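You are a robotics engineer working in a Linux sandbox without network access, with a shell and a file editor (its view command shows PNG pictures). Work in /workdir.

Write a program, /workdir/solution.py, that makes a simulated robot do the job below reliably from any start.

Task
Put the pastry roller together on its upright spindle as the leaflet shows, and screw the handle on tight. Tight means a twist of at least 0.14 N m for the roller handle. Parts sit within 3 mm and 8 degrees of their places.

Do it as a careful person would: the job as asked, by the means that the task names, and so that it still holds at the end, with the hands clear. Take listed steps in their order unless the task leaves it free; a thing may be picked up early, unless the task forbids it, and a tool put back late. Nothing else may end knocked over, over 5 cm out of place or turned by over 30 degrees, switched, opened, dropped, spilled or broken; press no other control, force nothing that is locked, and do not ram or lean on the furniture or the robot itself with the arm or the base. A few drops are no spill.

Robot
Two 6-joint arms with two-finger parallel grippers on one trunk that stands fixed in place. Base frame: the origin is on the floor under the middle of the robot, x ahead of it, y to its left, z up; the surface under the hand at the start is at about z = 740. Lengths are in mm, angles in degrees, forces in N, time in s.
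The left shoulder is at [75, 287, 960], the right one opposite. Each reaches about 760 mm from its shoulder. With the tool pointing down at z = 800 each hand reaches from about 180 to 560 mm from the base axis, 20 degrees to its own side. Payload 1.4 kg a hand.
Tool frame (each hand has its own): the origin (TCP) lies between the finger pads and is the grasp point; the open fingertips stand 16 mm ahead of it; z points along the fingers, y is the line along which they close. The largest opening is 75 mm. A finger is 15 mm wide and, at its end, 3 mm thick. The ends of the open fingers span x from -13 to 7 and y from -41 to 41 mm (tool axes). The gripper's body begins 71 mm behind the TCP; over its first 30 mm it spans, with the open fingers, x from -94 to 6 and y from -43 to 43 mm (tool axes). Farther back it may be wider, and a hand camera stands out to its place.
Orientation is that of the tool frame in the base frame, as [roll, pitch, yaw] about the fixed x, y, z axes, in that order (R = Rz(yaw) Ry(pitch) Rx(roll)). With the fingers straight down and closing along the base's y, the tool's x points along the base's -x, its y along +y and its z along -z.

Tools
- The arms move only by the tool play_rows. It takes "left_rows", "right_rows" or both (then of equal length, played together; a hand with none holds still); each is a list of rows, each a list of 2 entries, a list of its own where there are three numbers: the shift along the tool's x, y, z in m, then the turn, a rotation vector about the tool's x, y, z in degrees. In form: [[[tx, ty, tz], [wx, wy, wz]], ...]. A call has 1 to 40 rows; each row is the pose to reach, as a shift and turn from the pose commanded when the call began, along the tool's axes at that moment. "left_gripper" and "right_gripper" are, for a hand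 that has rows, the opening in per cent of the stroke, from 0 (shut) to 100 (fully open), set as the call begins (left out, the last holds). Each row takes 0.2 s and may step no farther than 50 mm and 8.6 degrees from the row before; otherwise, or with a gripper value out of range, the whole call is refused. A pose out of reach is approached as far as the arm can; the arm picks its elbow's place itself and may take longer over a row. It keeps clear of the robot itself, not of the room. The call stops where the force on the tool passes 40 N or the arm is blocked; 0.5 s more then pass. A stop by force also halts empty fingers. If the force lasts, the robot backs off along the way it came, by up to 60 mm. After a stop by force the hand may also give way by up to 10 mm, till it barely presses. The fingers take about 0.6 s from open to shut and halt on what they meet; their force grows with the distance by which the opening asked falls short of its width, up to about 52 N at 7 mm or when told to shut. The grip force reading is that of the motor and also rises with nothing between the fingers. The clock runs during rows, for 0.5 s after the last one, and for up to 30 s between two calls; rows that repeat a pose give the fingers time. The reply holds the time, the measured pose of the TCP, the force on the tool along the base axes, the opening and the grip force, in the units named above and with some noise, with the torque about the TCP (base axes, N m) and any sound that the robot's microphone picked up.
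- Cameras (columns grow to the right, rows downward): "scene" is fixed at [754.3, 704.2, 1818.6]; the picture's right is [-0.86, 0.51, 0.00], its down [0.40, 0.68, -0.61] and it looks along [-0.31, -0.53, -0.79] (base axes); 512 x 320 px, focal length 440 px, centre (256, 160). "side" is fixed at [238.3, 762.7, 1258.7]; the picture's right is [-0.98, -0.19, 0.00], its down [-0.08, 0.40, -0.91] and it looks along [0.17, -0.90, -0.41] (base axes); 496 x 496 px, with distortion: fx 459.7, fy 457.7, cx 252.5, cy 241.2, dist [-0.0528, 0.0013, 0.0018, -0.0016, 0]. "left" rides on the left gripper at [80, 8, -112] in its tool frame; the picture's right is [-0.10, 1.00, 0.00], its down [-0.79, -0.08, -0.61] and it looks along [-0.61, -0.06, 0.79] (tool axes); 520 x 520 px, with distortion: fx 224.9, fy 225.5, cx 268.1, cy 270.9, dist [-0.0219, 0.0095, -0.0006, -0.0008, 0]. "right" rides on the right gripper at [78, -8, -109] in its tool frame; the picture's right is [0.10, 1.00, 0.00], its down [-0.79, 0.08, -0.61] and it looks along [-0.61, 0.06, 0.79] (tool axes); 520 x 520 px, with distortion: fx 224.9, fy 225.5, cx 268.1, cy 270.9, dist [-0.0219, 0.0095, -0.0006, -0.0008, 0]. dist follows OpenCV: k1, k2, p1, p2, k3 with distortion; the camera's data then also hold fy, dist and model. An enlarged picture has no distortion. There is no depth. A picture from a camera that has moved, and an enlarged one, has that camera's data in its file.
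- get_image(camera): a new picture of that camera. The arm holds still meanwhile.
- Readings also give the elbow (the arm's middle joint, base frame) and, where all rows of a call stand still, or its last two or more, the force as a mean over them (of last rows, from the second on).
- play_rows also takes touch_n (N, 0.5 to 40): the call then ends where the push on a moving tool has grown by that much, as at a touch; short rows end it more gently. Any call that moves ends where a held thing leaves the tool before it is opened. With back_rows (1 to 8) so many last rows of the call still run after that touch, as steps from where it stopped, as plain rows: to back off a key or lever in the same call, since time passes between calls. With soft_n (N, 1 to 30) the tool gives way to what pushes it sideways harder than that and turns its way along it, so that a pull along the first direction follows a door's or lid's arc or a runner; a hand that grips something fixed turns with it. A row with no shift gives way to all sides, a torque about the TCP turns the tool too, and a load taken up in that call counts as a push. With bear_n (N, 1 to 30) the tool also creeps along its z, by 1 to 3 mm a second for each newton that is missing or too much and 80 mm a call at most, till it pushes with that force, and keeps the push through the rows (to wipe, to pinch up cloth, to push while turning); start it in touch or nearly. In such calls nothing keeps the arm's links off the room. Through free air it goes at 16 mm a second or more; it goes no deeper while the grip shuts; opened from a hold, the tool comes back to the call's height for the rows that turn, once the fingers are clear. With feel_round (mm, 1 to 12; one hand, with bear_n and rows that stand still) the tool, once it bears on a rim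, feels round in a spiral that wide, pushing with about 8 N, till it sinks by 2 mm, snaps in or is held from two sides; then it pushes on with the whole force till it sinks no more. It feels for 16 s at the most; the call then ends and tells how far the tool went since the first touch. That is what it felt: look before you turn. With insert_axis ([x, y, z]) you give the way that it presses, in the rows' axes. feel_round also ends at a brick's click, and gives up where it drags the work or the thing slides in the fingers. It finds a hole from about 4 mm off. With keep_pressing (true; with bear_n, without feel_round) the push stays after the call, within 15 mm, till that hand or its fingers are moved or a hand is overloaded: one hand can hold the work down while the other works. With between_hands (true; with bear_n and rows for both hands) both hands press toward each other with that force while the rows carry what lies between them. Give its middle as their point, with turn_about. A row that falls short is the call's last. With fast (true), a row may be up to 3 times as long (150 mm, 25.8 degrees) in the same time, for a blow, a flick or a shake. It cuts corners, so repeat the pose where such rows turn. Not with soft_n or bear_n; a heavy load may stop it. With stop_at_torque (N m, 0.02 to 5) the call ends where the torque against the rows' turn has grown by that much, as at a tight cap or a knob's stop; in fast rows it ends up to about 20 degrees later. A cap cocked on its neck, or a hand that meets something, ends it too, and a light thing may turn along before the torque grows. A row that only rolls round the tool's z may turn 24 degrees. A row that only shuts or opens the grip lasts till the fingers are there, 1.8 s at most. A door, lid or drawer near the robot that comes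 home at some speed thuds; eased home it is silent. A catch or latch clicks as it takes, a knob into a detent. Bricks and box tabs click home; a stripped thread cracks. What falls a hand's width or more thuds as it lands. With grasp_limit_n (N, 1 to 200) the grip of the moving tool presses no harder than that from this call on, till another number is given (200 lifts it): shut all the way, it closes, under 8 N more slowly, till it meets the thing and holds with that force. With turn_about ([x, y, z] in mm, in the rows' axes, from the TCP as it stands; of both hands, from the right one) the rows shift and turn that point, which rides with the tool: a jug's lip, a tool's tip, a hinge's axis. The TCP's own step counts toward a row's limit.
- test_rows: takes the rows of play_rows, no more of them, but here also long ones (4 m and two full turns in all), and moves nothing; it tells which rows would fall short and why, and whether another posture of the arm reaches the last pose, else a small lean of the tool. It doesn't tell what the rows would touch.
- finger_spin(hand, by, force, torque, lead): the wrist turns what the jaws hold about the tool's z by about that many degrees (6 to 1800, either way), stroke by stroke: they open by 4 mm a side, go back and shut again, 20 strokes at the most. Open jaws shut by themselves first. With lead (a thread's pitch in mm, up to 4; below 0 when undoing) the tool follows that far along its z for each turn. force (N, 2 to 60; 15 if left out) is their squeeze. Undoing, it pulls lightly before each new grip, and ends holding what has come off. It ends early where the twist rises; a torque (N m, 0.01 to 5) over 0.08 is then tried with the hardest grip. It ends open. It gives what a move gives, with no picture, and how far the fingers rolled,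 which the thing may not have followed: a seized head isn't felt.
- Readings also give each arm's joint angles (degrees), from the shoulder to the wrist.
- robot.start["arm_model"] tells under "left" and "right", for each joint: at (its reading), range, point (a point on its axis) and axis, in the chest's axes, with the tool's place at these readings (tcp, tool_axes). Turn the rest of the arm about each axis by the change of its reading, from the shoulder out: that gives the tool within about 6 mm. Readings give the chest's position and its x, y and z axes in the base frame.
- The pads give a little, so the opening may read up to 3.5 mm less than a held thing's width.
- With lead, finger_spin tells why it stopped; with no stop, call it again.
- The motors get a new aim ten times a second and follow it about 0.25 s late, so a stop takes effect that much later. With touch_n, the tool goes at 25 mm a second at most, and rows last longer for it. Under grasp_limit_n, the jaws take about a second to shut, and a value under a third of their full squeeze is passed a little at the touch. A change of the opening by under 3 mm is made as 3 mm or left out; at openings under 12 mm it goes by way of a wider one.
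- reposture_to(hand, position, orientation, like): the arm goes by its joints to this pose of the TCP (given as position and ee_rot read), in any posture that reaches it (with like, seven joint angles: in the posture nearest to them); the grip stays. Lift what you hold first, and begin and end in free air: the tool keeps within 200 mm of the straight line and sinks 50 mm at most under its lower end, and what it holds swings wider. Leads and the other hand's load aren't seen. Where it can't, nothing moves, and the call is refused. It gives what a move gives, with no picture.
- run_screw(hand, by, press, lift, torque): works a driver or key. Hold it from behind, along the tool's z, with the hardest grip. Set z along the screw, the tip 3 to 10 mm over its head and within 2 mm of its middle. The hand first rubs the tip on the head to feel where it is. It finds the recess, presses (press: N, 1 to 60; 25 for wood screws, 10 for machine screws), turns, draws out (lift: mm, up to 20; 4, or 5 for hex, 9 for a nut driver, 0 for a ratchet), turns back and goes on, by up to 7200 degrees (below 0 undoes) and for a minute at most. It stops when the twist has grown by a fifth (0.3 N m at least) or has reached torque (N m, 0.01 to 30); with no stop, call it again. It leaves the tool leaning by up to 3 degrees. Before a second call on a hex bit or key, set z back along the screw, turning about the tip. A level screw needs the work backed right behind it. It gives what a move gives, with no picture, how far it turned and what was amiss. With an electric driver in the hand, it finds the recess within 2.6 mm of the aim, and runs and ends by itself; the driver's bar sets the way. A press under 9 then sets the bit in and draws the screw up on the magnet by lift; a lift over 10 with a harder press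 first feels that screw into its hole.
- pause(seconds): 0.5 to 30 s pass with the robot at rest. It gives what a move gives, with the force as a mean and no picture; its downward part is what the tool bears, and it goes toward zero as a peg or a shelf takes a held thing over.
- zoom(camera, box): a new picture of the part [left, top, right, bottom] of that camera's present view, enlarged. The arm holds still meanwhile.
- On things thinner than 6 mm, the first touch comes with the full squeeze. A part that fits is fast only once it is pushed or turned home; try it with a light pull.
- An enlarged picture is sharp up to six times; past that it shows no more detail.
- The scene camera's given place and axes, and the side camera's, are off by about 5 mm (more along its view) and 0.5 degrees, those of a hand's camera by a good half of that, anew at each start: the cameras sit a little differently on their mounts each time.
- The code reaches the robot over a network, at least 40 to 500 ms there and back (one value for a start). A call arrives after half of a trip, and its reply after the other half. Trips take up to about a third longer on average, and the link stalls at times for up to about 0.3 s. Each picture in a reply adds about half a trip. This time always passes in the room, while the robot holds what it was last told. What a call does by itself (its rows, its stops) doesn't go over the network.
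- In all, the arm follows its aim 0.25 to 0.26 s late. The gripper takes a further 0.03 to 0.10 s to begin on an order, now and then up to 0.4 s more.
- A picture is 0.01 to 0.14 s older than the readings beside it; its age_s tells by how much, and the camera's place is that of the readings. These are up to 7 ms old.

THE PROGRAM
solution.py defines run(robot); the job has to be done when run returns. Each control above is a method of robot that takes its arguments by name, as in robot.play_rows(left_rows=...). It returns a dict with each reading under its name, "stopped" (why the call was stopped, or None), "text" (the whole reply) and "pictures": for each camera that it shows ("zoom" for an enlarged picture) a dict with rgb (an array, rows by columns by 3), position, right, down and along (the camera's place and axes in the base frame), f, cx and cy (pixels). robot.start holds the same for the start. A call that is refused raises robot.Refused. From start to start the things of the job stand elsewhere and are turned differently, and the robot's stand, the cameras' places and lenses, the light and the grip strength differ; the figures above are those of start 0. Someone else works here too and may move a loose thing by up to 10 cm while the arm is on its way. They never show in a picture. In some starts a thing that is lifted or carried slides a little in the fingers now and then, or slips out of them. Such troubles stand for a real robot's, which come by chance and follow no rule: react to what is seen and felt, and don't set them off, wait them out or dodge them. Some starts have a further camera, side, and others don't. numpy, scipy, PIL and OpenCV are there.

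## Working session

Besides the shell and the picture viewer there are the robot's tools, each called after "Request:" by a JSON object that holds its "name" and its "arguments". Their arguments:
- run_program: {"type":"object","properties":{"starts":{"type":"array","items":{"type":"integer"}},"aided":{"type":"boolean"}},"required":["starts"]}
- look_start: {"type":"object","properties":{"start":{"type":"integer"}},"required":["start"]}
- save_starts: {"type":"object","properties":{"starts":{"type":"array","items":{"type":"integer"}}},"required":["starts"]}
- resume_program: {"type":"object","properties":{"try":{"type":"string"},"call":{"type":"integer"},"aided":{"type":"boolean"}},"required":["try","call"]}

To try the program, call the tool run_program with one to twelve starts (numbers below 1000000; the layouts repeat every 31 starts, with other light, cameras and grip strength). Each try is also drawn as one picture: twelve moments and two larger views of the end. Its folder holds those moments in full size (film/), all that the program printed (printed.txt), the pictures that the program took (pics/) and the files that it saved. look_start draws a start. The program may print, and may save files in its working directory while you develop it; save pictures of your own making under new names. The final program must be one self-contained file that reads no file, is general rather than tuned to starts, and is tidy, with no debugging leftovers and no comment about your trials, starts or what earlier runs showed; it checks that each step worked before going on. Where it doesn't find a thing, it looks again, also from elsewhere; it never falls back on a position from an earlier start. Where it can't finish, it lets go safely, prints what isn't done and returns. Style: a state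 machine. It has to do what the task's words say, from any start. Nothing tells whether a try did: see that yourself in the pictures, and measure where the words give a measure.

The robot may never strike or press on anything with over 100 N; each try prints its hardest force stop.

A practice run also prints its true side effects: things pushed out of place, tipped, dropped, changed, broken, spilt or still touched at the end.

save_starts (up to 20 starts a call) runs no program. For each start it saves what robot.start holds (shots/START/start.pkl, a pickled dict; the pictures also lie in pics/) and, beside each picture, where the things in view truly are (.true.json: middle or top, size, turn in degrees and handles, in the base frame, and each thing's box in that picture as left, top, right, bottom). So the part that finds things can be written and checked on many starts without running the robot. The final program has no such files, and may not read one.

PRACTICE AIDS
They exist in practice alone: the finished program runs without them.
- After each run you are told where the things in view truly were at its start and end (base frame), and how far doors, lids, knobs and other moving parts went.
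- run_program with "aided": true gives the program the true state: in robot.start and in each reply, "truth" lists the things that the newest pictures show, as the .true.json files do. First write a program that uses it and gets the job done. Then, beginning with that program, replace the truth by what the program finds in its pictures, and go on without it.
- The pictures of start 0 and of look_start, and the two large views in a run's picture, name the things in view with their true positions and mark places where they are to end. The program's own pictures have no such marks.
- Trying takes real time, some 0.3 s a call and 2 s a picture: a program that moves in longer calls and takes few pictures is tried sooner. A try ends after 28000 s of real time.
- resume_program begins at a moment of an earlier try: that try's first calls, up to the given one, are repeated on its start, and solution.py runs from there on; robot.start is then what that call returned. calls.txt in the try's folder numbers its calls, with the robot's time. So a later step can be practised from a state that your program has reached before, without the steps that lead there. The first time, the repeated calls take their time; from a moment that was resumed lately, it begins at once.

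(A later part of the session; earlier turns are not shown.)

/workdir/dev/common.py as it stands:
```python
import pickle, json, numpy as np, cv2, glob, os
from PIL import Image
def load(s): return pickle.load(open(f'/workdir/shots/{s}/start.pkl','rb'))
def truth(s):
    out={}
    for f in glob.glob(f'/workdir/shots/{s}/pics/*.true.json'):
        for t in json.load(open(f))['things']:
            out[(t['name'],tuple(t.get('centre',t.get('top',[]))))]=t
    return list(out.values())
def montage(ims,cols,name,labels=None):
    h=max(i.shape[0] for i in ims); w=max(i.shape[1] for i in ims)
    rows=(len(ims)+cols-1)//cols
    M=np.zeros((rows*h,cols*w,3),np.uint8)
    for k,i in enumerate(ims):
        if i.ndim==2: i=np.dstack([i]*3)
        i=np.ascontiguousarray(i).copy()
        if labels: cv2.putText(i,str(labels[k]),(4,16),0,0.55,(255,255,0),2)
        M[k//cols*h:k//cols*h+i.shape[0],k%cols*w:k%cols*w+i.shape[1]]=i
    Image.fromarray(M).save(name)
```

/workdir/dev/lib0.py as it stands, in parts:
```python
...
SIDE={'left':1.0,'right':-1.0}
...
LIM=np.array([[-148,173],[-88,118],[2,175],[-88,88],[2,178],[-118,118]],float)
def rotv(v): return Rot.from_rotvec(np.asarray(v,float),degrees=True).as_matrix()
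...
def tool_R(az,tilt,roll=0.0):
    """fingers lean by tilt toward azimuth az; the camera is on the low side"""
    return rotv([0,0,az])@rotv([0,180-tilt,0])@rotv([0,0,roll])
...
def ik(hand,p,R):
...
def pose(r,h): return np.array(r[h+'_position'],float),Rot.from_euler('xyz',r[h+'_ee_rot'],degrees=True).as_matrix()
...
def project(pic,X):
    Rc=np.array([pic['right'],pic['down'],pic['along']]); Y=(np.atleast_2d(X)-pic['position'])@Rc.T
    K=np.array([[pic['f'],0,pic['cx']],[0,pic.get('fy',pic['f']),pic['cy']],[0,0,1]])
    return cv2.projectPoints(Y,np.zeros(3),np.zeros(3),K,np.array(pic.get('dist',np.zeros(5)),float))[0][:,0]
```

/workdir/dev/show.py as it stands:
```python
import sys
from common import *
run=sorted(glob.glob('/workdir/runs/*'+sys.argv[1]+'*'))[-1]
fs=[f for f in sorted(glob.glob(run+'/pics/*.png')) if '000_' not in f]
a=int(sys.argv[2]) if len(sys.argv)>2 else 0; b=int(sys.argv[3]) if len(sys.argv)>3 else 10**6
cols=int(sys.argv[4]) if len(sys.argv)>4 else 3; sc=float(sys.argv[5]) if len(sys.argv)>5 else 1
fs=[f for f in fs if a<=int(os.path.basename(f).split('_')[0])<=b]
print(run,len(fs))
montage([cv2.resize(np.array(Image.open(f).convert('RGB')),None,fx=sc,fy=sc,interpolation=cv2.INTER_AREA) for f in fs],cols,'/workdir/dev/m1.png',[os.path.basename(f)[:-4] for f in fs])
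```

Request:
{"name": "run_program", "arguments": {"starts": [0], "aided": true}}

```text
start 0: the program ran to its end; ended at 15 s after 27 calls; force stops 0; side effects: none; picture: runs/006_start0/film.png
truly, at the start (base frame, mm): crimping wheel middle [302.0, -81.0, 746.0], turned -143.0 degrees; long spacer middle [345.0, 32.0, 749.0], turned 100.0 degrees; spiked wheel middle [570.0, -32.0, 746.0], turned -45.0 degrees; short spacer middle [312.0, -226.0, 745.0], turned -35.0 degrees; spiked wheel middle [523.0, 67.0, 746.0], turned -76.0 degrees; short spacer middle [478.0, -103.0, 745.0], turned -49.0 degrees; spiked wheel middle [303.0, 110.0, 746.0], turned -160.0 degrees; long spacer middle [565.0, -103.0, 749.0], turned 113.0 degrees; crimping wheel middle [441.0, 155.0, 746.0], turned -119.0 degrees; end collar middle [327.0, -286.0, 744.0], turned 49.0 degrees; roller handle middle [395.0, -223.0, 754.0], turned -113.0 degrees; roller spindle middle [434.0, -31.0, 853.0], turned -94.0 degrees; long card divider middle [417.0, 302.0, 766.0], turned -4.0 degrees; short card divider middle [420.0, 338.0, 766.0], turned -4.0 degrees; divider stand middle [421.0, 356.0, 750.0], turned -94.0 degrees; short card divider middle [422.0, 374.0, 766.0], turned -4.0 degrees
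truly, at the end (base frame, mm): crimping wheel middle [302.0, -81.0, 746.0], turned -143.0 degrees; long spacer middle [345.0, 32.0, 749.0], turned 100.0 degrees; spiked wheel middle [570.0, -32.0, 746.0], turned -45.0 degrees; short spacer middle [312.0, -226.0, 745.0], turned -35.0 degrees; spiked wheel middle [523.0, 67.0, 746.0], turned -76.0 degrees; short spacer middle [478.0, -103.0, 745.0], turned -49.0 degrees; spiked wheel middle [303.0, 110.0, 746.0], turned -160.0 degrees; long spacer middle [565.0, -103.0, 749.0], turned 113.0 degrees; crimping wheel middle [441.0, 155.0, 746.0], turned -119.0 degrees; end collar middle [327.0, -286.0, 744.0], turned 49.0 degrees; roller handle middle [395.0, -223.0, 754.0], turned -113.0 degrees; roller spindle middle [434.0, -31.0, 853.0], turned -94.0 degrees; long card divider middle [417.0, 302.0, 766.0], turned -4.0 degrees; short card divider middle [420.0, 338.0, 766.0], turned -4.0 degrees; divider stand middle [421.0, 356.0, 750.0], turned -94.0 degrees; short card divider middle [422.0, 374.0, 766.0], turned -4.0 degrees
ort by 5.0 mm and 0.0 degrees; no clear posture reaches the last pose from here; it does with the tool turned by [5.0, -14.0, 0.0] degrees about the base axes)
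660 40 (array([17.19, 89.51, 13.76, 36.73, 90.  , -0.  ]), np.float64(-3.089569710984165)) right hand would fall short: row 1 (row 1: the arm is stretched; short by 6.0 mm and 0.0 degrees; no clear posture reaches the last pose from here; it does with the tool turned by [5.0, -14.0, 0.0] degrees about the base axes)
680 45 (array([17.19, 90.76, 13.76, 30.48, 90.  , -0.  ]), np.float64(-5.061299758877567)) right hand would fall short: row 1 (row 1: the arm is stretched; short by 10.0 mm and 1.0 degrees; no clear posture reaches the last pose from here; it does with the tool turned by [9.0, -29.0, 0.0] degrees about the base axes)
690 48 (array([17.19, 91.59, 13.76, 26.65, 90.  , -0.  ]), np.float64(-4.880923098964104)) right hand would fall short: row 1 (row 1: the arm is stretched; short by 9.0 mm and 1.0 degrees; no clear posture reaches the last pose from here; it does with the tool turned by [9.0, -29.0, 0.0] degrees about the base axes)
700 52 (array([17.19, 92.8 , 13.76, 21.44, 90.  ,  0.  ]), np.float64(-2.159671928894568)) every row is in reach
720 55 (array([17.19, 93.69, 13.76, 17.55, 90.  , -0.  ]), np.float64(-13.298004388986215)) right hand would fall short: row 1 (row 1: the arm is stretched; short by 24.0 mm and 2.0 degrees; no clear posture reaches the last pose from here; it does with the tool turned by [9.0, -29.0, 0.0] degrees about the base axes)
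170 0 (array([ 17.19,  16.09, 149.02,  14.89,  90.  ,  -0.  ]), np.float64(319.4808459132886)) every row is in reach
200 0 (array([ 17.19,  20.45, 141.79,  17.75,  90.  ,  -0.  ]), np.float64(289.8342319978576)) every row is in reach
200 35 (array([ 17.19,   6.93, 176.22, -38.15,  90.  ,  -0.  ]), np.float64(436.6897501787873)) right hand would fall short: row 1 (row 1: the arm would meet the robot's body; short by 76.0 mm and 5.0 degrees; no clear posture reaches the last pose from here)
250 35 (array([ 17.19,  13.19, 164.92, -33.11,  90.  ,  -0.  ]), np.float64(387.17927480868246)) right hand would fall short: row 1 (row 1: the arm would meet the robot's body; short by 19.0 mm and 1.0 degrees; no clear posture reaches the last pose from here; it does with the tool turned by [-5.0, 14.0, 0.0] degrees about the base axes)
300 35 (array([ 17.19,  19.23, 153.3 , -27.53,  90.  ,  -0.  ]), np.float64(337.3962305367554)) every row is in reach
```

```bash
cd /workdir/dev; python3 show.py start0; grep -v '^left_\|^right_\|^chest' $(ls -d ../runs/* | tail -1)/printed.txt | cut -c1-400
```

```text
/workdir/runs/006_start0 9
(array([ 18.71,  -3.01, 103.04,  43.26,  53.29, -38.73]), np.float64(148.8420731364311))
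time_s: 5.7
[400.6 -97.3 988.9] [[-0.82 -0.49  0.28]
 [-0.47  0.87  0.16]
 [-0.33 -0.   -0.95]]
640 35 (array([17.19, 88.44, 13.76, 42.8 , 90.  ,  0.  ]), np.float64(-2.2369509928319076)) right hand would fall short: row 1 (row 1: the arm is stretched; short by 5.0 mm and 0.0 degrees; no clear posture reaches the last pose from here; it does with the tool turned by [5.0, -14.0, 0.0] degrees about the base axes)
660 40 (array([17.19, 89.51, 13.76, 36.73, 90.  , -0.  ]), np.float64(-3.089569710984165)) right hand would fall short: row 1 (row 1: the arm is stretched; short by 6.0 mm and 0.0 degrees; no clear posture reaches the last pose from here; it does with the tool turned by [5.0, -14.0, 0.0] degrees about the base axes)
680 45 (array([17.19, 90.76, 13.76, 30.48, 90.  , -0.  ]), np.float64(-5.061299758877567)) right hand would fall short: row 1 (row 1: the arm is stretched; short by 10.0 mm and 1.0 degrees; no clear posture reaches the last pose from here; it does with the tool turned by [9.0, -29.0, 0.0] degrees about the base axes)
690 48 (array([17.19, 91.59, 13.76, 26.65, 90.  , -0.  ]), np.float64(-4.880923098964104)) right hand would fall short: row 1 (row 1: the arm is stretched; short by 9.0 mm and 1.0 degrees; no clear posture reaches the last pose from here; it does with the tool turned by [9.0, -29.0, 0.0] degrees about the base axes)
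700 52 (array([17.19, 92.8 , 13.76, 21.44, 90.  ,  0.  ]), np.float64(-2.159671928894568)) every row is in reach
720 55 (array([17.19, 93.69, 13.76, 17.55, 90.  , -0.  ]), np.float64(-13.298004388986215)) right hand would fall short: row 1 (row 1: the arm is stretched; short by 24.0 mm and 2.0 degrees; no clear posture reaches the last pose from here; it does with the tool turned by [9.0, -29.0, 0.0] degrees about the base axes)
170 0 (array([ 17.19,  16.09, 149.02,  14.89,  90.  ,  -0.  ]), np.float64(319.4808459132886)) every row is in reach
200 0 (array([ 17.19,  20.45, 141.79,  17.75,  90.  ,  -0.  ]), np.float64(289.8342319978576)) every row is in reach
200 35 (array([ 17.19,   6.93, 176.22, -38.15,  90.  ,  -0.  ]), np.float64(436.6897501787873)) right hand would fall short: row 1 (row 1: the arm would meet the robot's body; short by 76.0 mm and 5.0 degrees; no clear posture reaches the last pose from here)
250 35 (array([ 17.19,  13.19, 164.92, -33.11,  90.  ,  -0.  ]), np.float64(387.17927480868246)) right hand would fall short: row 1 (row 1: the arm would meet the robot's body; short by 19.0 mm and 1.0 degrees; no clear posture reaches the last pose from here; it does with the tool turned by [-5.0, 14.0, 0.0] degrees about the base axes)
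300 35 (array([ 17.19,  19.23, 153.3 , -27.53,  90.  ,  -0.  ]), np.float64(337.3962305367554)) every row is in reach
```

View /workdir/dev/m1.png

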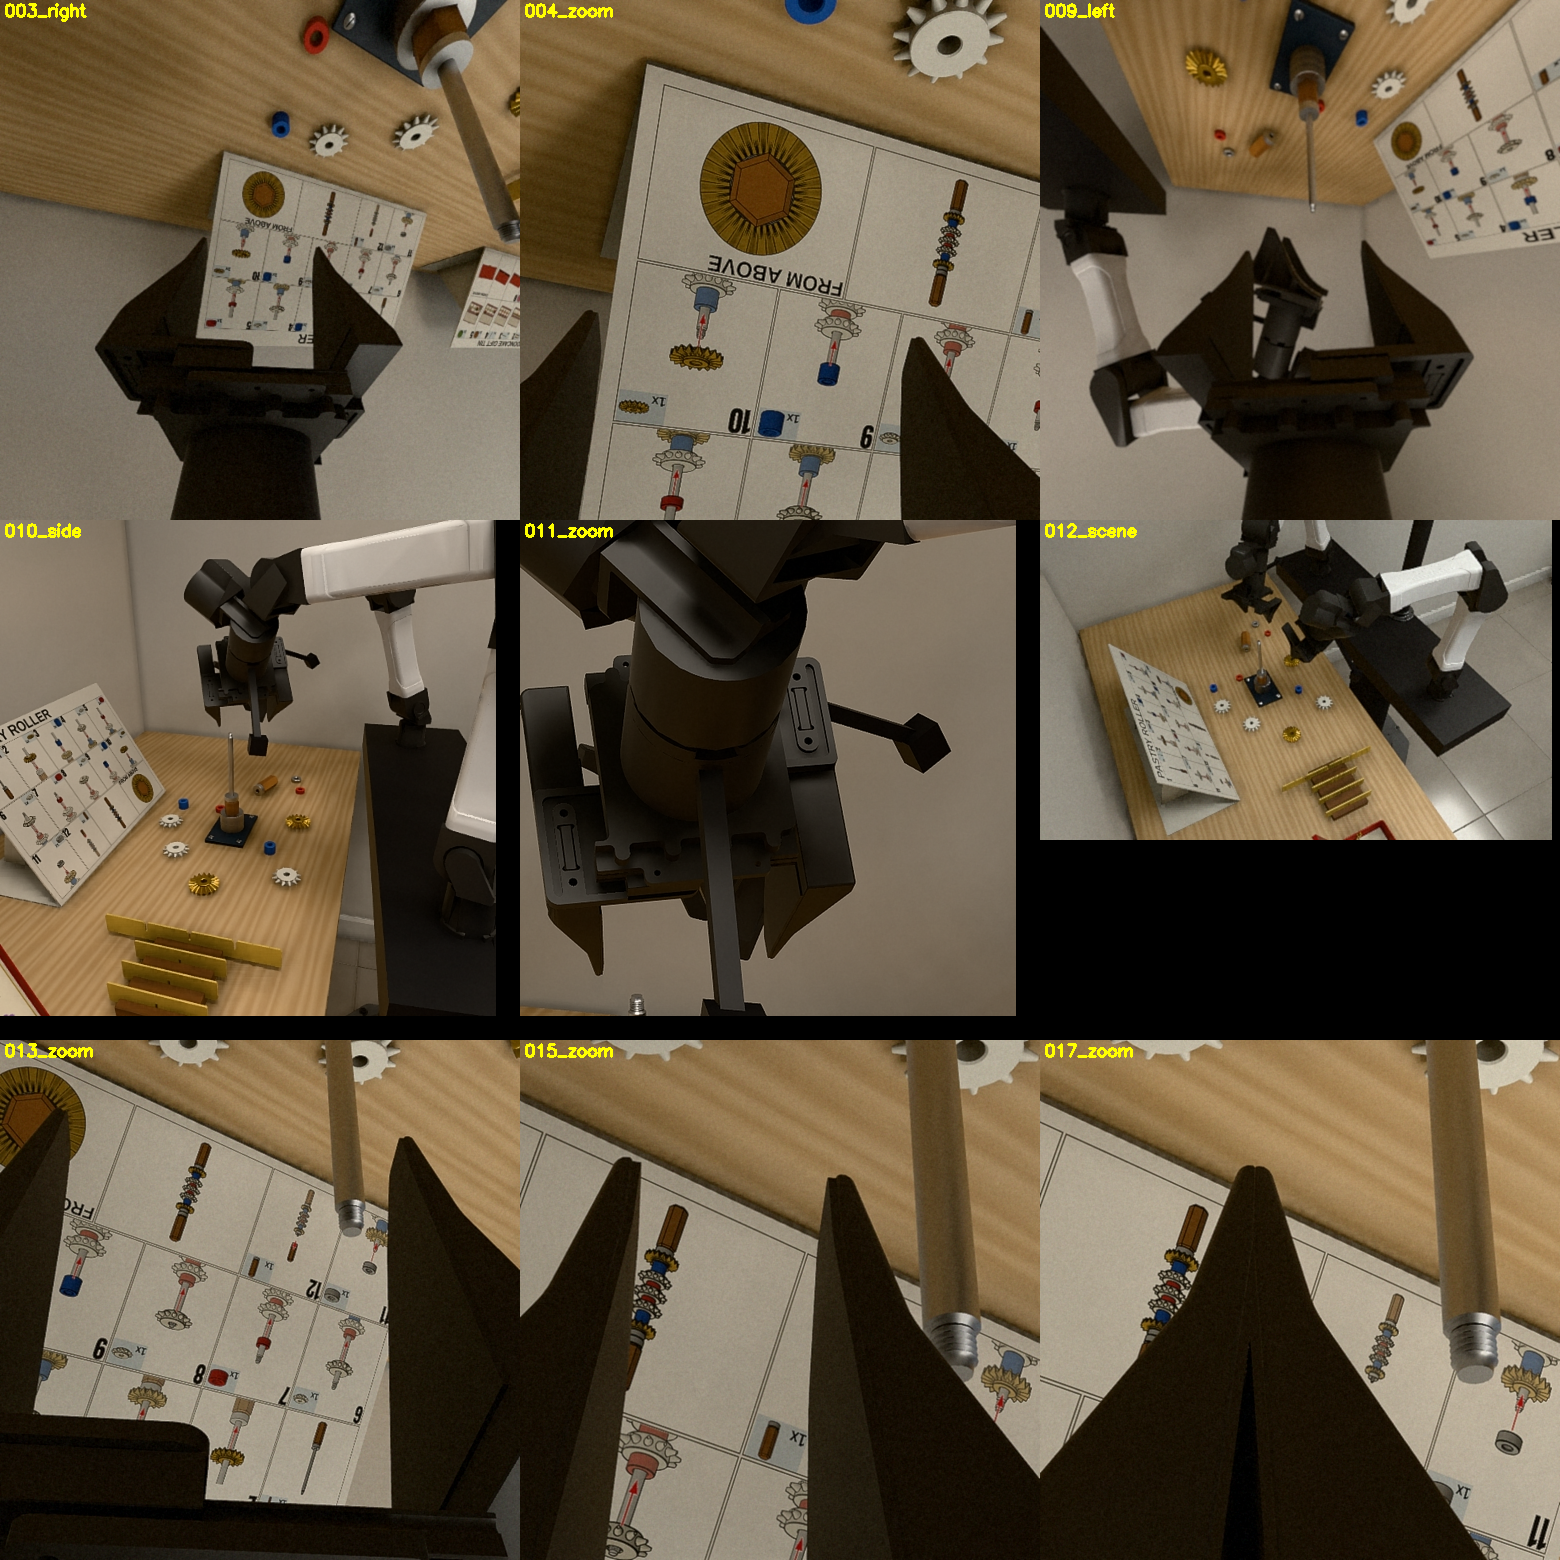

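```bash
cd /workdir; cat > dev/p3.py <<'E'
def zoom_at(robot,cam,pic,X,half):
    u=project(pic,X)[0]
    return robot.zoom(camera=cam,box=[u[0]-half,u[1]-half,u[0]+half,u[1]+half])
eul=lambda R: Rot.from_matrix(R).as_euler('xyz',degrees=True).tolist()
def run(robot):
    pic=robot.start['pictures']['side']
    p=np.array([380,280,960.]); y=-(p-pic['position']); y/=np.linalg.norm(y)
    z=np.array([0,0,-1.])+y[2]*y; z/=np.linalg.norm(z); R=np.array([np.cross(y,z),y,z]).T
    out=[]
    for roll,g in [(0,100),(-90,100),(-90,30)]:
        R1=R@rotv([0,0,roll]); print(ik('left',p,R1))
        robot.reposture_to(hand='left',position=p.tolist(),orientation=eul(R1))
        r=robot.play_rows(left_rows=[[[0,0,0],[0,0,0]]]*6,left_gripper=g)
        pm,Rm=pose(r,'left')
        a=zoom_at(robot,'side',pic,pm+Rm@[-10,0,-85],115)['pictures']['zoom']
        b=zoom_at(robot,'side',pic,pm+Rm@[-10,0,-10],42)['pictures']['zoom']
        out.append((pm,Rm,a,b))
    pickle.dump(out,open('out.pkl','wb'))
E
cat dev/lib0.py dev/p3.py > solution.py
```

```text
(no output)
```

Request:
{"name": "run_program", "arguments": {"starts": [0], "aided": true}}

```text
start 0: the program crashed; ended at 0 s after 1 calls; force stops 0; side effects: none; picture: runs/007_start0/film.png
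truly, at the start (base frame, mm): crimping wheel middle [302.0, -81.0, 746.0], turned -143.0 degrees; long spacer middle [345.0, 32.0, 749.0], turned 100.0 degrees; spiked wheel middle [570.0, -32.0, 746.0], turned -45.0 degrees; short spacer middle [312.0, -226.0, 745.0], turned -35.0 degrees; spiked wheel middle [523.0, 67.0, 746.0], turned -76.0 degrees; short spacer middle [478.0, -103.0, 745.0], turned -49.0 degrees; spiked wheel middle [303.0, 110.0, 746.0], turned -160.0 degrees; long spacer middle [565.0, -103.0, 749.0], turned 113.0 degrees; crimping wheel middle [441.0, 155.0, 746.0], turned -119.0 degrees; end collar middle [327.0, -286.0, 744.0], turned 49.0 degrees; roller handle middle [395.0, -223.0, 754.0], turned -113.0 degrees; roller spindle middle [434.0, -31.0, 853.0], turned -94.0 degrees; long card divider middle [417.0, 302.0, 766.0], turned -4.0 degrees; short card divider middle [420.0, 338.0, 766.0], turned -4.0 degrees; divider stand middle [421.0, 356.0, 750.0], turned -94.0 degrees; short card divider middle [422.0, 374.0, 766.0], turned -4.0 degrees
truly, at the end (base frame, mm): crimping wheel middle [302.0, -81.0, 746.0], turned -143.0 degrees; long spacer middle [345.0, 32.0, 749.0], turned 100.0 degrees; spiked wheel middle [570.0, -32.0, 746.0], turned -45.0 degrees; short spacer middle [312.0, -226.0, 745.0], turned -35.0 degrees; spiked wheel middle [523.0, 67.0, 746.0], turned -76.0 degrees; short spacer middle [478.0, -103.0, 745.0], turned -49.0 degrees; spiked wheel middle [303.0, 110.0, 746.0], turned -160.0 degrees; long spacer middle [565.0, -103.0, 749.0], turned 113.0 degrees; crimping wheel middle [441.0, 155.0, 746.0], turned -119.0 degrees; end collar middle [327.0, -286.0, 744.0], turned 49.0 degrees; roller handle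 middle [395.0, -223.0, 754.0], turned -113.0 degrees; roller spindle middle [434.0, -31.0, 853.0], turned -94.0 degrees; long card divider middle [417.0, 302.0, 766.0], turned -4.0 degrees; short card divider middle [420.0, 338.0, 766.0], turned -4.0 degrees; divider stand middle [421.0, 356.0, 750.0], turned -94.0 degrees; short card divider middle [422.0, 374.0, 766.0], turned -4.0 degrees
(array([ 12.98,  33.28,  71.99,  90.95, 116.43,  33.18]), np.float64(65.19308136598545))
Traceback (most recent call last):
  File "solution.py", line 54, in run
    robot.reposture_to(hand='left',position=p.tolist(),orientation=eul(R1))
    ~~~~~~~~~~~~~~~~~~^^^^^^^^^^^^^^^^^^^^^^^^^^^^^^^^^^^^^^^^^^^^^^^^^^^^^
Refused: it found no way there; nothing moved
```

```bash
cd /workdir/dev; cat > t3.py <<'E'
from common import *
from lib0 import *
run=sorted(glob.glob('/workdir/runs/*'))[-1]
out=pickle.load(open(run+'/out.pkl','rb')); ims=[]
for k,(p,R,a,b) in enumerate(out):
    for pic,sc,rng in [(a,2.4,(-150,130,-230,50)),(b,8.4,(-50,30,-50,30))]:
        u,v=np.meshgrid(np.arange(rng[0],rng[1],1/sc),np.arange(rng[2],rng[3],1/sc))
        if k==0: P=np.stack([u,0*u+(37.5 if pic is b else 0),v],-1)
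        else: P=np.stack([0*u-(0 if pic is b else 0),u+10,v],-1)
        U=project(pic,p+P.reshape(-1,3)@R.T).reshape(*u.shape,2).astype('f4')
        im=cv2.remap((255*(pic['rgb']/255.)**0.5).astype('u1'),U[...,0],U[...,1],cv2.INTER_LINEAR)
        st=20 if pic is a else 10
        o=0 if k==0 else 10
        for g in range(-300,300,st):
            x=int((g-o-rng[0])*sc); y=int((g-rng[2])*sc)
            c=(255,0,0) if g==0 else (0,160,160)
            cv2.line(im,(x,0),(x,999),c,1); cv2.line(im,(0,y),(999,y),c,1)
            cv2.putText(im,str(g),(x,10),0,0.3,(255,255,0)); cv2.putText(im,str(g),(0,y),0,0.3,(255,255,0))
        ims.append(im)
montage(ims[0::2]+ims[1::2],3,'m1.png')
E
python3 t3.py
```

```text
Traceback (most recent call last):
  File "/workdir/dev/t3.py", line 4, in <module>
    out=pickle.load(open(run+'/out.pkl','rb')); ims=[]
                    ~~~~^^^^^^^^^^^^^^^^^^^^^
FileNotFoundError: [Errno 2] No such file or directory: '/workdir/runs/007_start0/out.pkl'
```

View /workdir/dev/m1.png

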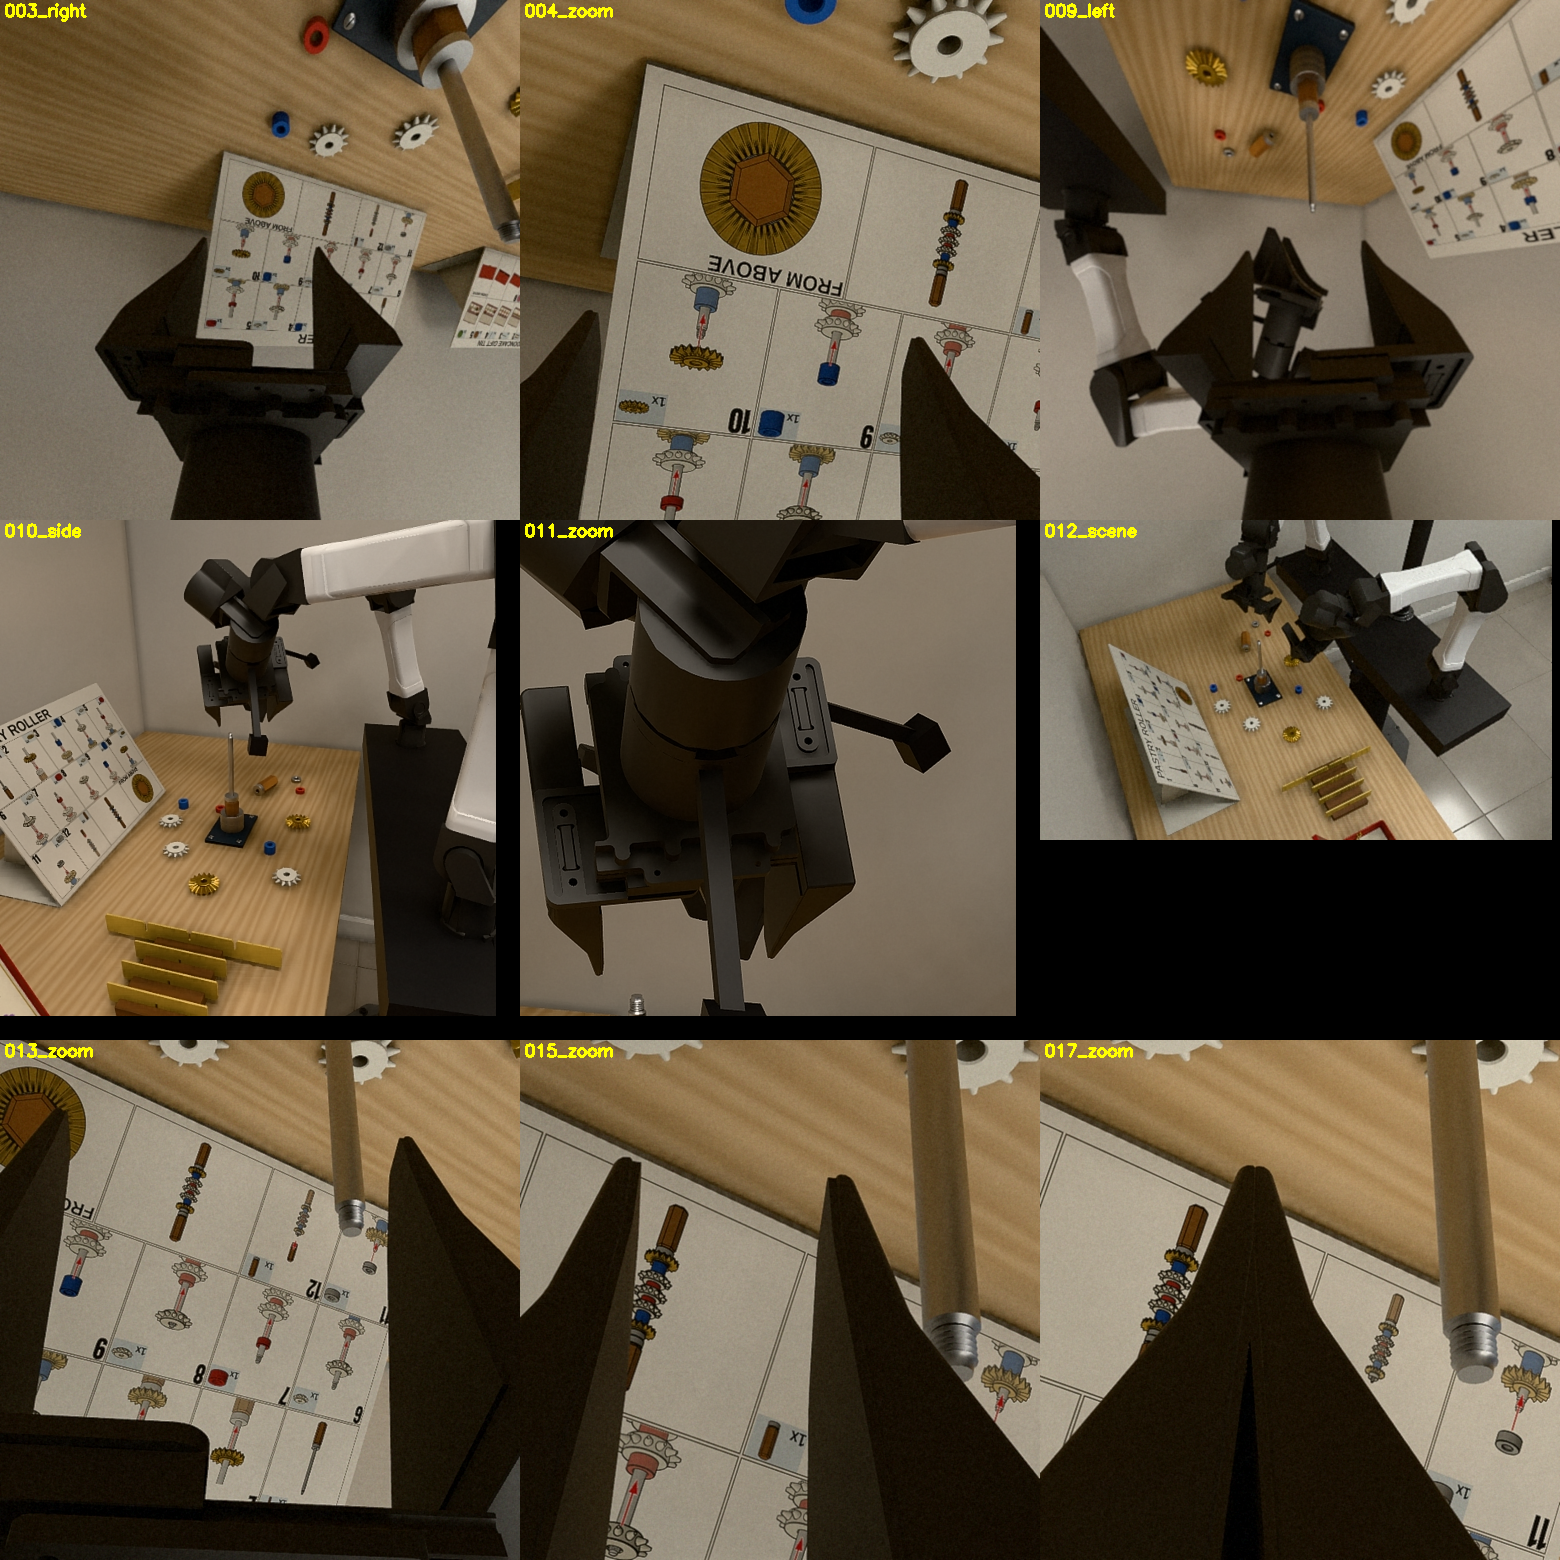

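```bash
cd /workdir; sed -i 's/R=np.array(\[np.cross(y,z),y,z\]).T/R=np.array([np.cross(y,z),y,z]).T@rotv([0,-25,0])/; s/\[380,280,960.\]/[400,280,940.]/; s/(-90,100),(-90,30)/(90,100),(90,30)/' dev/p3.py; cat dev/lib0.py dev/p3.py > solution.py; cd dev; python3 -c "
from common import *
from lib0 import *
pic=load(0)['pictures']['side']
p=np.array([400,280,940.]); y=-(p-pic['position']); y/=np.linalg.norm(y)
z=np.array([0,0,-1.])+y[2]*y; z/=np.linalg.norm(z); R=np.array([np.cross(y,z),y,z]).T@rotv([0,-25,0])
for roll in [0,90,-90]: print(ik('left',p,R@rotv([0,0,roll])))
"
```

```text
(array([ 18.67,  19.33,  96.26,  60.99, 129.69,  28.67]), np.float64(128.03999168904375))
(array([ 26.31,  20.88, 103.4 ,  58.65, 129.72, -51.4 ]), np.float64(149.97542771437412))
(array([ 16.08,   5.63, 111.41,  57.41, 129.48, 115.32]), np.float64(176.239200672168))
```

Request:
{"name": "run_program", "arguments": {"starts": [0], "aided": true}}

```text
start 0: the program ran to its end; ended at 11 s after 12 calls; force stops 0; side effects: none; picture: runs/008_start0/film.png
truly, at the start (base frame, mm): crimping wheel middle [302.0, -81.0, 746.0], turned -143.0 degrees; long spacer middle [345.0, 32.0, 749.0], turned 100.0 degrees; spiked wheel middle [570.0, -32.0, 746.0], turned -45.0 degrees; short spacer middle [312.0, -226.0, 745.0], turned -35.0 degrees; spiked wheel middle [523.0, 67.0, 746.0], turned -76.0 degrees; short spacer middle [478.0, -103.0, 745.0], turned -49.0 degrees; spiked wheel middle [303.0, 110.0, 746.0], turned -160.0 degrees; long spacer middle [565.0, -103.0, 749.0], turned 113.0 degrees; crimping wheel middle [441.0, 155.0, 746.0], turned -119.0 degrees; end collar middle [327.0, -286.0, 744.0], turned 49.0 degrees; roller handle middle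 [395.0, -223.0, 754.0], turned -113.0 degrees; roller spindle middle [434.0, -31.0, 853.0], turned -94.0 degrees; long card divider middle [417.0, 302.0, 766.0], turned -4.0 degrees; short card divider middle [420.0, 338.0, 766.0], turned -4.0 degrees; divider stand middle [421.0, 356.0, 750.0], turned -94.0 degrees; short card divider middle [422.0, 374.0, 766.0], turned -4.0 degrees
truly, at the end (base frame, mm): crimping wheel middle [302.0, -81.0, 746.0], turned -143.0 degrees; long spacer middle [345.0, 32.0, 749.0], turned 100.0 degrees; spiked wheel middle [570.0, -32.0, 746.0], turned -45.0 degrees; short spacer middle [312.0, -226.0, 745.0], turned -35.0 degrees; spiked wheel middle [523.0, 67.0, 746.0], turned -76.0 degrees; short spacer middle [478.0, -103.0, 745.0], turned -49.0 degrees; spiked wheel middle [303.0, 110.0, 746.0], turned -160.0 degrees; long spacer middle [565.0, -103.0, 749.0], turned 113.0 degrees; crimping wheel middle [441.0, 155.0, 746.0], turned -119.0 degrees; end collar middle [327.0, -286.0, 744.0], turned 49.0 degrees; roller handle middle [395.0, -223.0, 754.0], turned -113.0 degrees; long card divider middle [417.0, 302.0, 766.0], turned -4.0 degrees; short card divider middle [420.0, 338.0, 766.0], turned -4.0 degrees; short card divider middle [422.0, 374.0, 766.0], turned -4.0 degrees; divider stand middle [421.0, 356.0, 750.0], turned -94.0 degrees; short card divider middle [425.0, 410.0, 766.0], turned -4.0 degrees
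(array([ 18.67,  19.33,  96.26,  60.99, 129.69,  28.67]), np.float64(128.03999168904375))
(array([ 26.31,  20.88, 103.4 ,  58.65, 129.72, -51.4 ]), np.float64(149.97542771437412))
(array([ 26.31,  20.88, 103.4 ,  58.65, 129.72, -51.4 ]), np.float64(149.97542771437412))
```

```bash
cd /workdir/dev; rm m1.png; python3 t3.py
```

```text
(no output)
```

View /workdir/dev/m1.png

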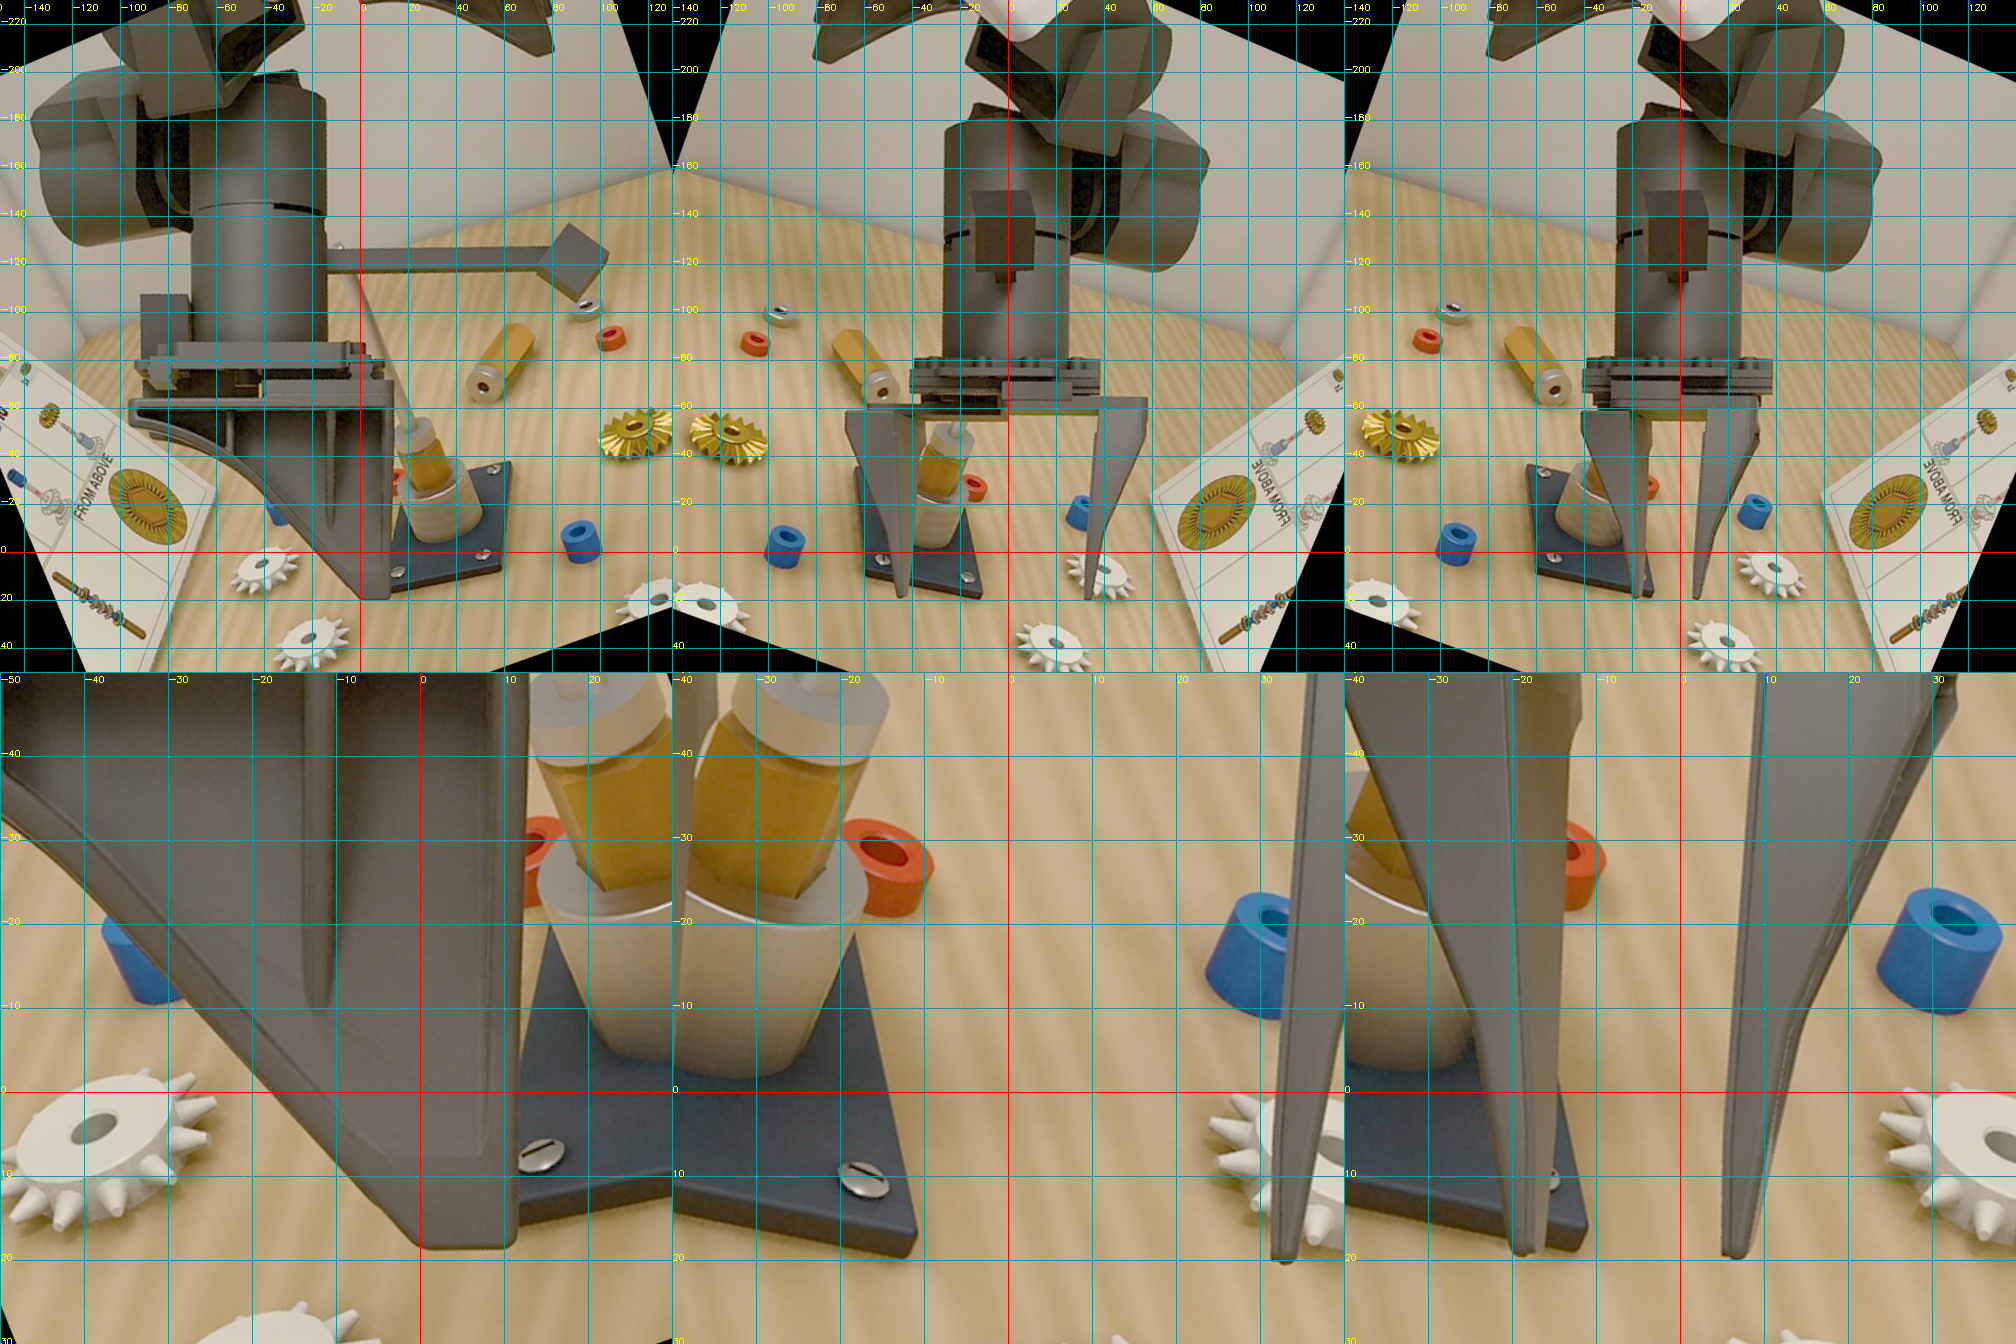

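```bash
cd /workdir; cat > dev/p4.py <<'E'
eul=lambda R: Rot.from_matrix(R).as_euler('xyz',degrees=True).tolist()
def run(robot):
    rng=np.random.default_rng(1); out=[]
    for h in ['left','right']:
        s=SIDE[h]
        robot.reposture_to(hand=h,position=[330,s*400,1020],orientation=eul(tool_R(s*10,15)))
    for h in ['left','right']:
        s=SIDE[h]; n=0
        while n<22:
            az=-s*rng.uniform(0,55); rad=rng.uniform(280,600); z=rng.uniform(1010,1060) if n<15 else rng.uniform(830,900)
            if n>=15: az=-s*rng.uniform(0,25); rad=rng.uniform(250,330)
            if n>=15 and h=='left': z+=30
            p=np.array([60+rad*np.cos(np.radians(az)),s*300+rad*np.sin(np.radians(az)),z])
            R=tool_R(az+rng.uniform(-40,40)-(s*30 if n>=15 else 0),rng.uniform(0,40))
            q,m=ik(h,p,R)
            if m<3 or (q<LIM[:,0]+3).any() or (q>LIM[:,1]-3).any() or p[0]>560: continue
            try: robot.reposture_to(hand=h,position=p.tolist(),orientation=eul(R))
            except robot.Refused: continue
            r=robot.pause(seconds=1); n+=1
            g=robot.get_image(camera=h)
            out.append((h,{k:v for k,v in r.items() if k not in('pictures','text','truth')},g['pictures'][h],g['truth']))
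        robot.reposture_to(hand=h,position=[330,s*400,1020],orientation=eul(tool_R(s*10,15)))
    pickle.dump(out,open('out.pkl','wb'))
E
cat dev/lib0.py dev/p4.py > solution.py
```

```text
(no output)
```

Request:
{"name": "run_program", "arguments": {"starts": [5,9,11], "aided": true}}

```text
start 5: the program ran to its end; ended at 146 s after 136 calls; force stops 0; side effects: none; picture: runs/009_start5/film.png
truly, at the start (base frame, mm): crimping wheel middle [492.0, 142.0, 746.0], turned -177.0 degrees; long spacer middle [296.0, -103.0, 749.0], turned 42.0 degrees; spiked wheel middle [451.0, 245.0, 746.0], turned 22.0 degrees; short spacer middle [573.0, -219.0, 745.0], turned -175.0 degrees; spiked wheel middle [606.0, 170.0, 746.0], turned 79.0 degrees; short spacer middle [659.0, -84.0, 745.0], turned 130.0 degrees; spiked wheel middle [377.0, 95.0, 746.0], turned 1.0 degrees; long spacer middle [689.0, -28.0, 749.0], turned -37.0 degrees; crimping wheel middle [377.0, -70.0, 746.0], turned -102.0 degrees; end collar middle [583.0, 39.0, 744.0], turned -83.0 degrees; roller handle middle [484.0, -179.0, 754.0], turned 9.0 degrees; roller spindle middle [501.0, 4.0, 853.0], turned -89.0 degrees; long card divider middle [456.0, 334.0, 766.0], turned 1.0 degrees; short card divider middle [455.0, 370.0, 766.0], turned 1.0 degrees; divider stand middle [455.0, 388.0, 750.0], turned -89.0 degrees; short card divider middle [454.0, 406.0, 766.0], turned 1.0 degrees
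truly, at the end (base frame, mm): crimping wheel middle [492.0, 142.0, 746.0], turned -177.0 degrees; long spacer middle [296.0, -103.0, 749.0], turned 42.0 degrees; spiked wheel middle [451.0, 245.0, 746.0], turned 22.0 degrees; short spacer middle [573.0, -219.0, 745.0], turned -175.0 degrees; spiked wheel middle [606.0, 170.0, 746.0], turned 79.0 degrees; short spacer middle [659.0, -84.0, 745.0], turned 130.0 degrees; spiked wheel middle [377.0, 95.0, 746.0], turned 1.0 degrees; long spacer middle [689.0, -28.0, 749.0], turned -37.0 degrees; crimping wheel middle [377.0, -70.0, 746.0], turned -102.0 degrees; end collar middle [583.0, 39.0, 744.0], turned -83.0 degrees; roller handle middle [484.0, -179.0, 754.0], turned 9.0 degrees; short card divider middle [454.0, 406.0, 766.0], turned 1.0 degrees; short card divider middle [455.0, 370.0, 766.0], turned 1.0 degrees; short card divider middle [454.0, 442.0, 766.0], turned 1.0 degrees; long card divider middle [456.0, 334.0, 766.0], turned 1.0 degrees; divider stand middle [455.0, 388.0, 750.0], turned -89.0 degrees

start 9: the program ran to its end; ended at 182 s after 136 calls; force stops 0; side effects: none; picture: runs/009_start9/film.png
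truly, at the start (base frame, mm): crimping wheel middle [566.0, 182.0, 746.0], turned 105.0 degrees; long spacer middle [416.0, -49.0, 749.0], turned 85.0 degrees; spiked wheel middle [362.0, 271.0, 746.0], turned 82.0 degrees; short spacer middle [524.0, -177.0, 745.0], turned -54.0 degrees; spiked wheel middle [623.0, 50.0, 746.0], turned 98.0 degrees; short spacer middle [690.0, 18.0, 745.0], turned 120.0 degrees; spiked wheel middle [439.0, -162.0, 746.0], turned -124.0 degrees; long spacer middle [459.0, 109.0, 749.0], turned -145.0 degrees; crimping wheel middle [436.0, 193.0, 746.0], turned 0.0 degrees; end collar middle [530.0, -113.0, 744.0], turned -142.0 degrees; roller handle middle [601.0, -121.0, 754.0], turned 101.0 degrees; roller spindle middle [520.0, 25.0, 853.0], turned -84.0 degrees; long card divider middle [444.0, 350.0, 766.0], turned 6.0 degrees; short card divider middle [440.0, 386.0, 766.0], turned 6.0 degrees; divider stand middle [438.0, 404.0, 750.0], turned -84.0 degrees; short card divider middle [436.0, 421.0, 766.0], turned 6.0 degrees
truly, at the end (base frame, mm): crimping wheel middle [566.0, 182.0, 746.0], turned 105.0 degrees; long spacer middle [416.0, -49.0, 749.0], turned 85.0 degrees; spiked wheel middle [362.0, 271.0, 746.0], turned 82.0 degrees; short spacer middle [524.0, -177.0, 745.0], turned -54.0 degrees; spiked wheel middle [623.0, 50.0, 746.0], turned 98.0 degrees; short spacer middle [690.0, 18.0, 745.0], turned 120.0 degrees; spiked wheel middle [439.0, -162.0, 746.0], turned -124.0 degrees; long spacer middle [459.0, 109.0, 749.0], turned -145.0 degrees; crimping wheel middle [436.0, 193.0, 746.0], turned 0.0 degrees; end collar middle [530.0, -113.0, 744.0], turned -142.0 degrees; roller handle middle [601.0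, -121.0, 754.0], turned 101.0 degrees; short card divider middle [436.0, 421.0, 766.0], turned 6.0 degrees; short card divider middle [440.0, 386.0, 766.0], turned 6.0 degrees; short card divider middle [432.0, 457.0, 766.0], turned 6.0 degrees; long card divider middle [444.0, 350.0, 766.0], turned 6.0 degrees; divider stand middle [438.0, 404.0, 750.0], turned -84.0 degrees

start 11: the program ran to its end; ended at 143 s after 136 calls; force stops 0; side effects: none; picture: runs/009_start11/film.png
truly, at the start (base frame, mm): crimping wheel middle [357.0, -156.0, 746.0], turned 74.0 degrees; long spacer middle [578.0, 103.0, 749.0], turned -37.0 degrees; spiked wheel middle [489.0, 111.0, 746.0], turned 152.0 degrees; short spacer middle [331.0, -11.0, 745.0], turned -21.0 degrees; spiked wheel middle [549.0, 222.0, 746.0], turned 126.0 degrees; short spacer middle [384.0, 71.0, 745.0], turned -147.0 degrees; spiked wheel middle [285.0, 181.0, 746.0], turned -50.0 degrees; long spacer middle [596.0, -86.0, 749.0], turned -10.0 degrees; crimping wheel middle [267.0, 71.0, 746.0], turned -151.0 degrees; end collar middle [304.0, -85.0, 744.0], turned -157.0 degrees; roller handle middle [535.0, -177.0, 754.0], turned 158.0 degrees; roller spindle middle [452.0, -20.0, 853.0], turned -87.0 degrees; long card divider middle [395.0, 308.0, 766.0], turned 3.0 degrees; short card divider middle [393.0, 344.0, 766.0], turned 3.0 degrees; divider stand middle [392.0, 362.0, 750.0], turned -87.0 degrees; short card divider middle [392.0, 380.0, 766.0], turned 3.0 degrees
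truly, at the end (base frame, mm): crimping wheel middle [357.0, -156.0, 746.0], turned 74.0 degrees; long spacer middle [578.0, 103.0, 749.0], turned -37.0 degrees; spiked wheel middle [489.0, 111.0, 746.0], turned 152.0 degrees; short spacer middle [331.0, -11.0, 745.0], turned -21.0 degrees; spiked wheel middle [549.0, 222.0, 746.0], turned 126.0 degrees; short spacer middle [384.0, 71.0, 745.0], turned -147.0 degrees; spiked wheel middle [285.0, 181.0, 746.0], turned -50.0 degrees; long spacer middle [596.0, -86.0, 749.0], turned -10.0 degrees; crimping wheel middle [267.0, 71.0, 746.0], turned -151.0 degrees; end collar middle [304.0, -85.0, 744.0], turned -157.0 degrees; roller handle middle [535.0, -177.0, 754.0], turned 158.0 degrees; short card divider middle [390.0, 416.0, 766.0], turned 3.0 degrees; short card divider middle [392.0, 380.0, 766.0], turned 3.0 degrees; short card divider middle [393.0, 344.0, 766.0], turned 3.0 degrees; long card divider middle [395.0, 308.0, 766.0], turned 3.0 degrees; divider stand middle [392.0, 362.0, 750.0], turned -87.0 degrees
```

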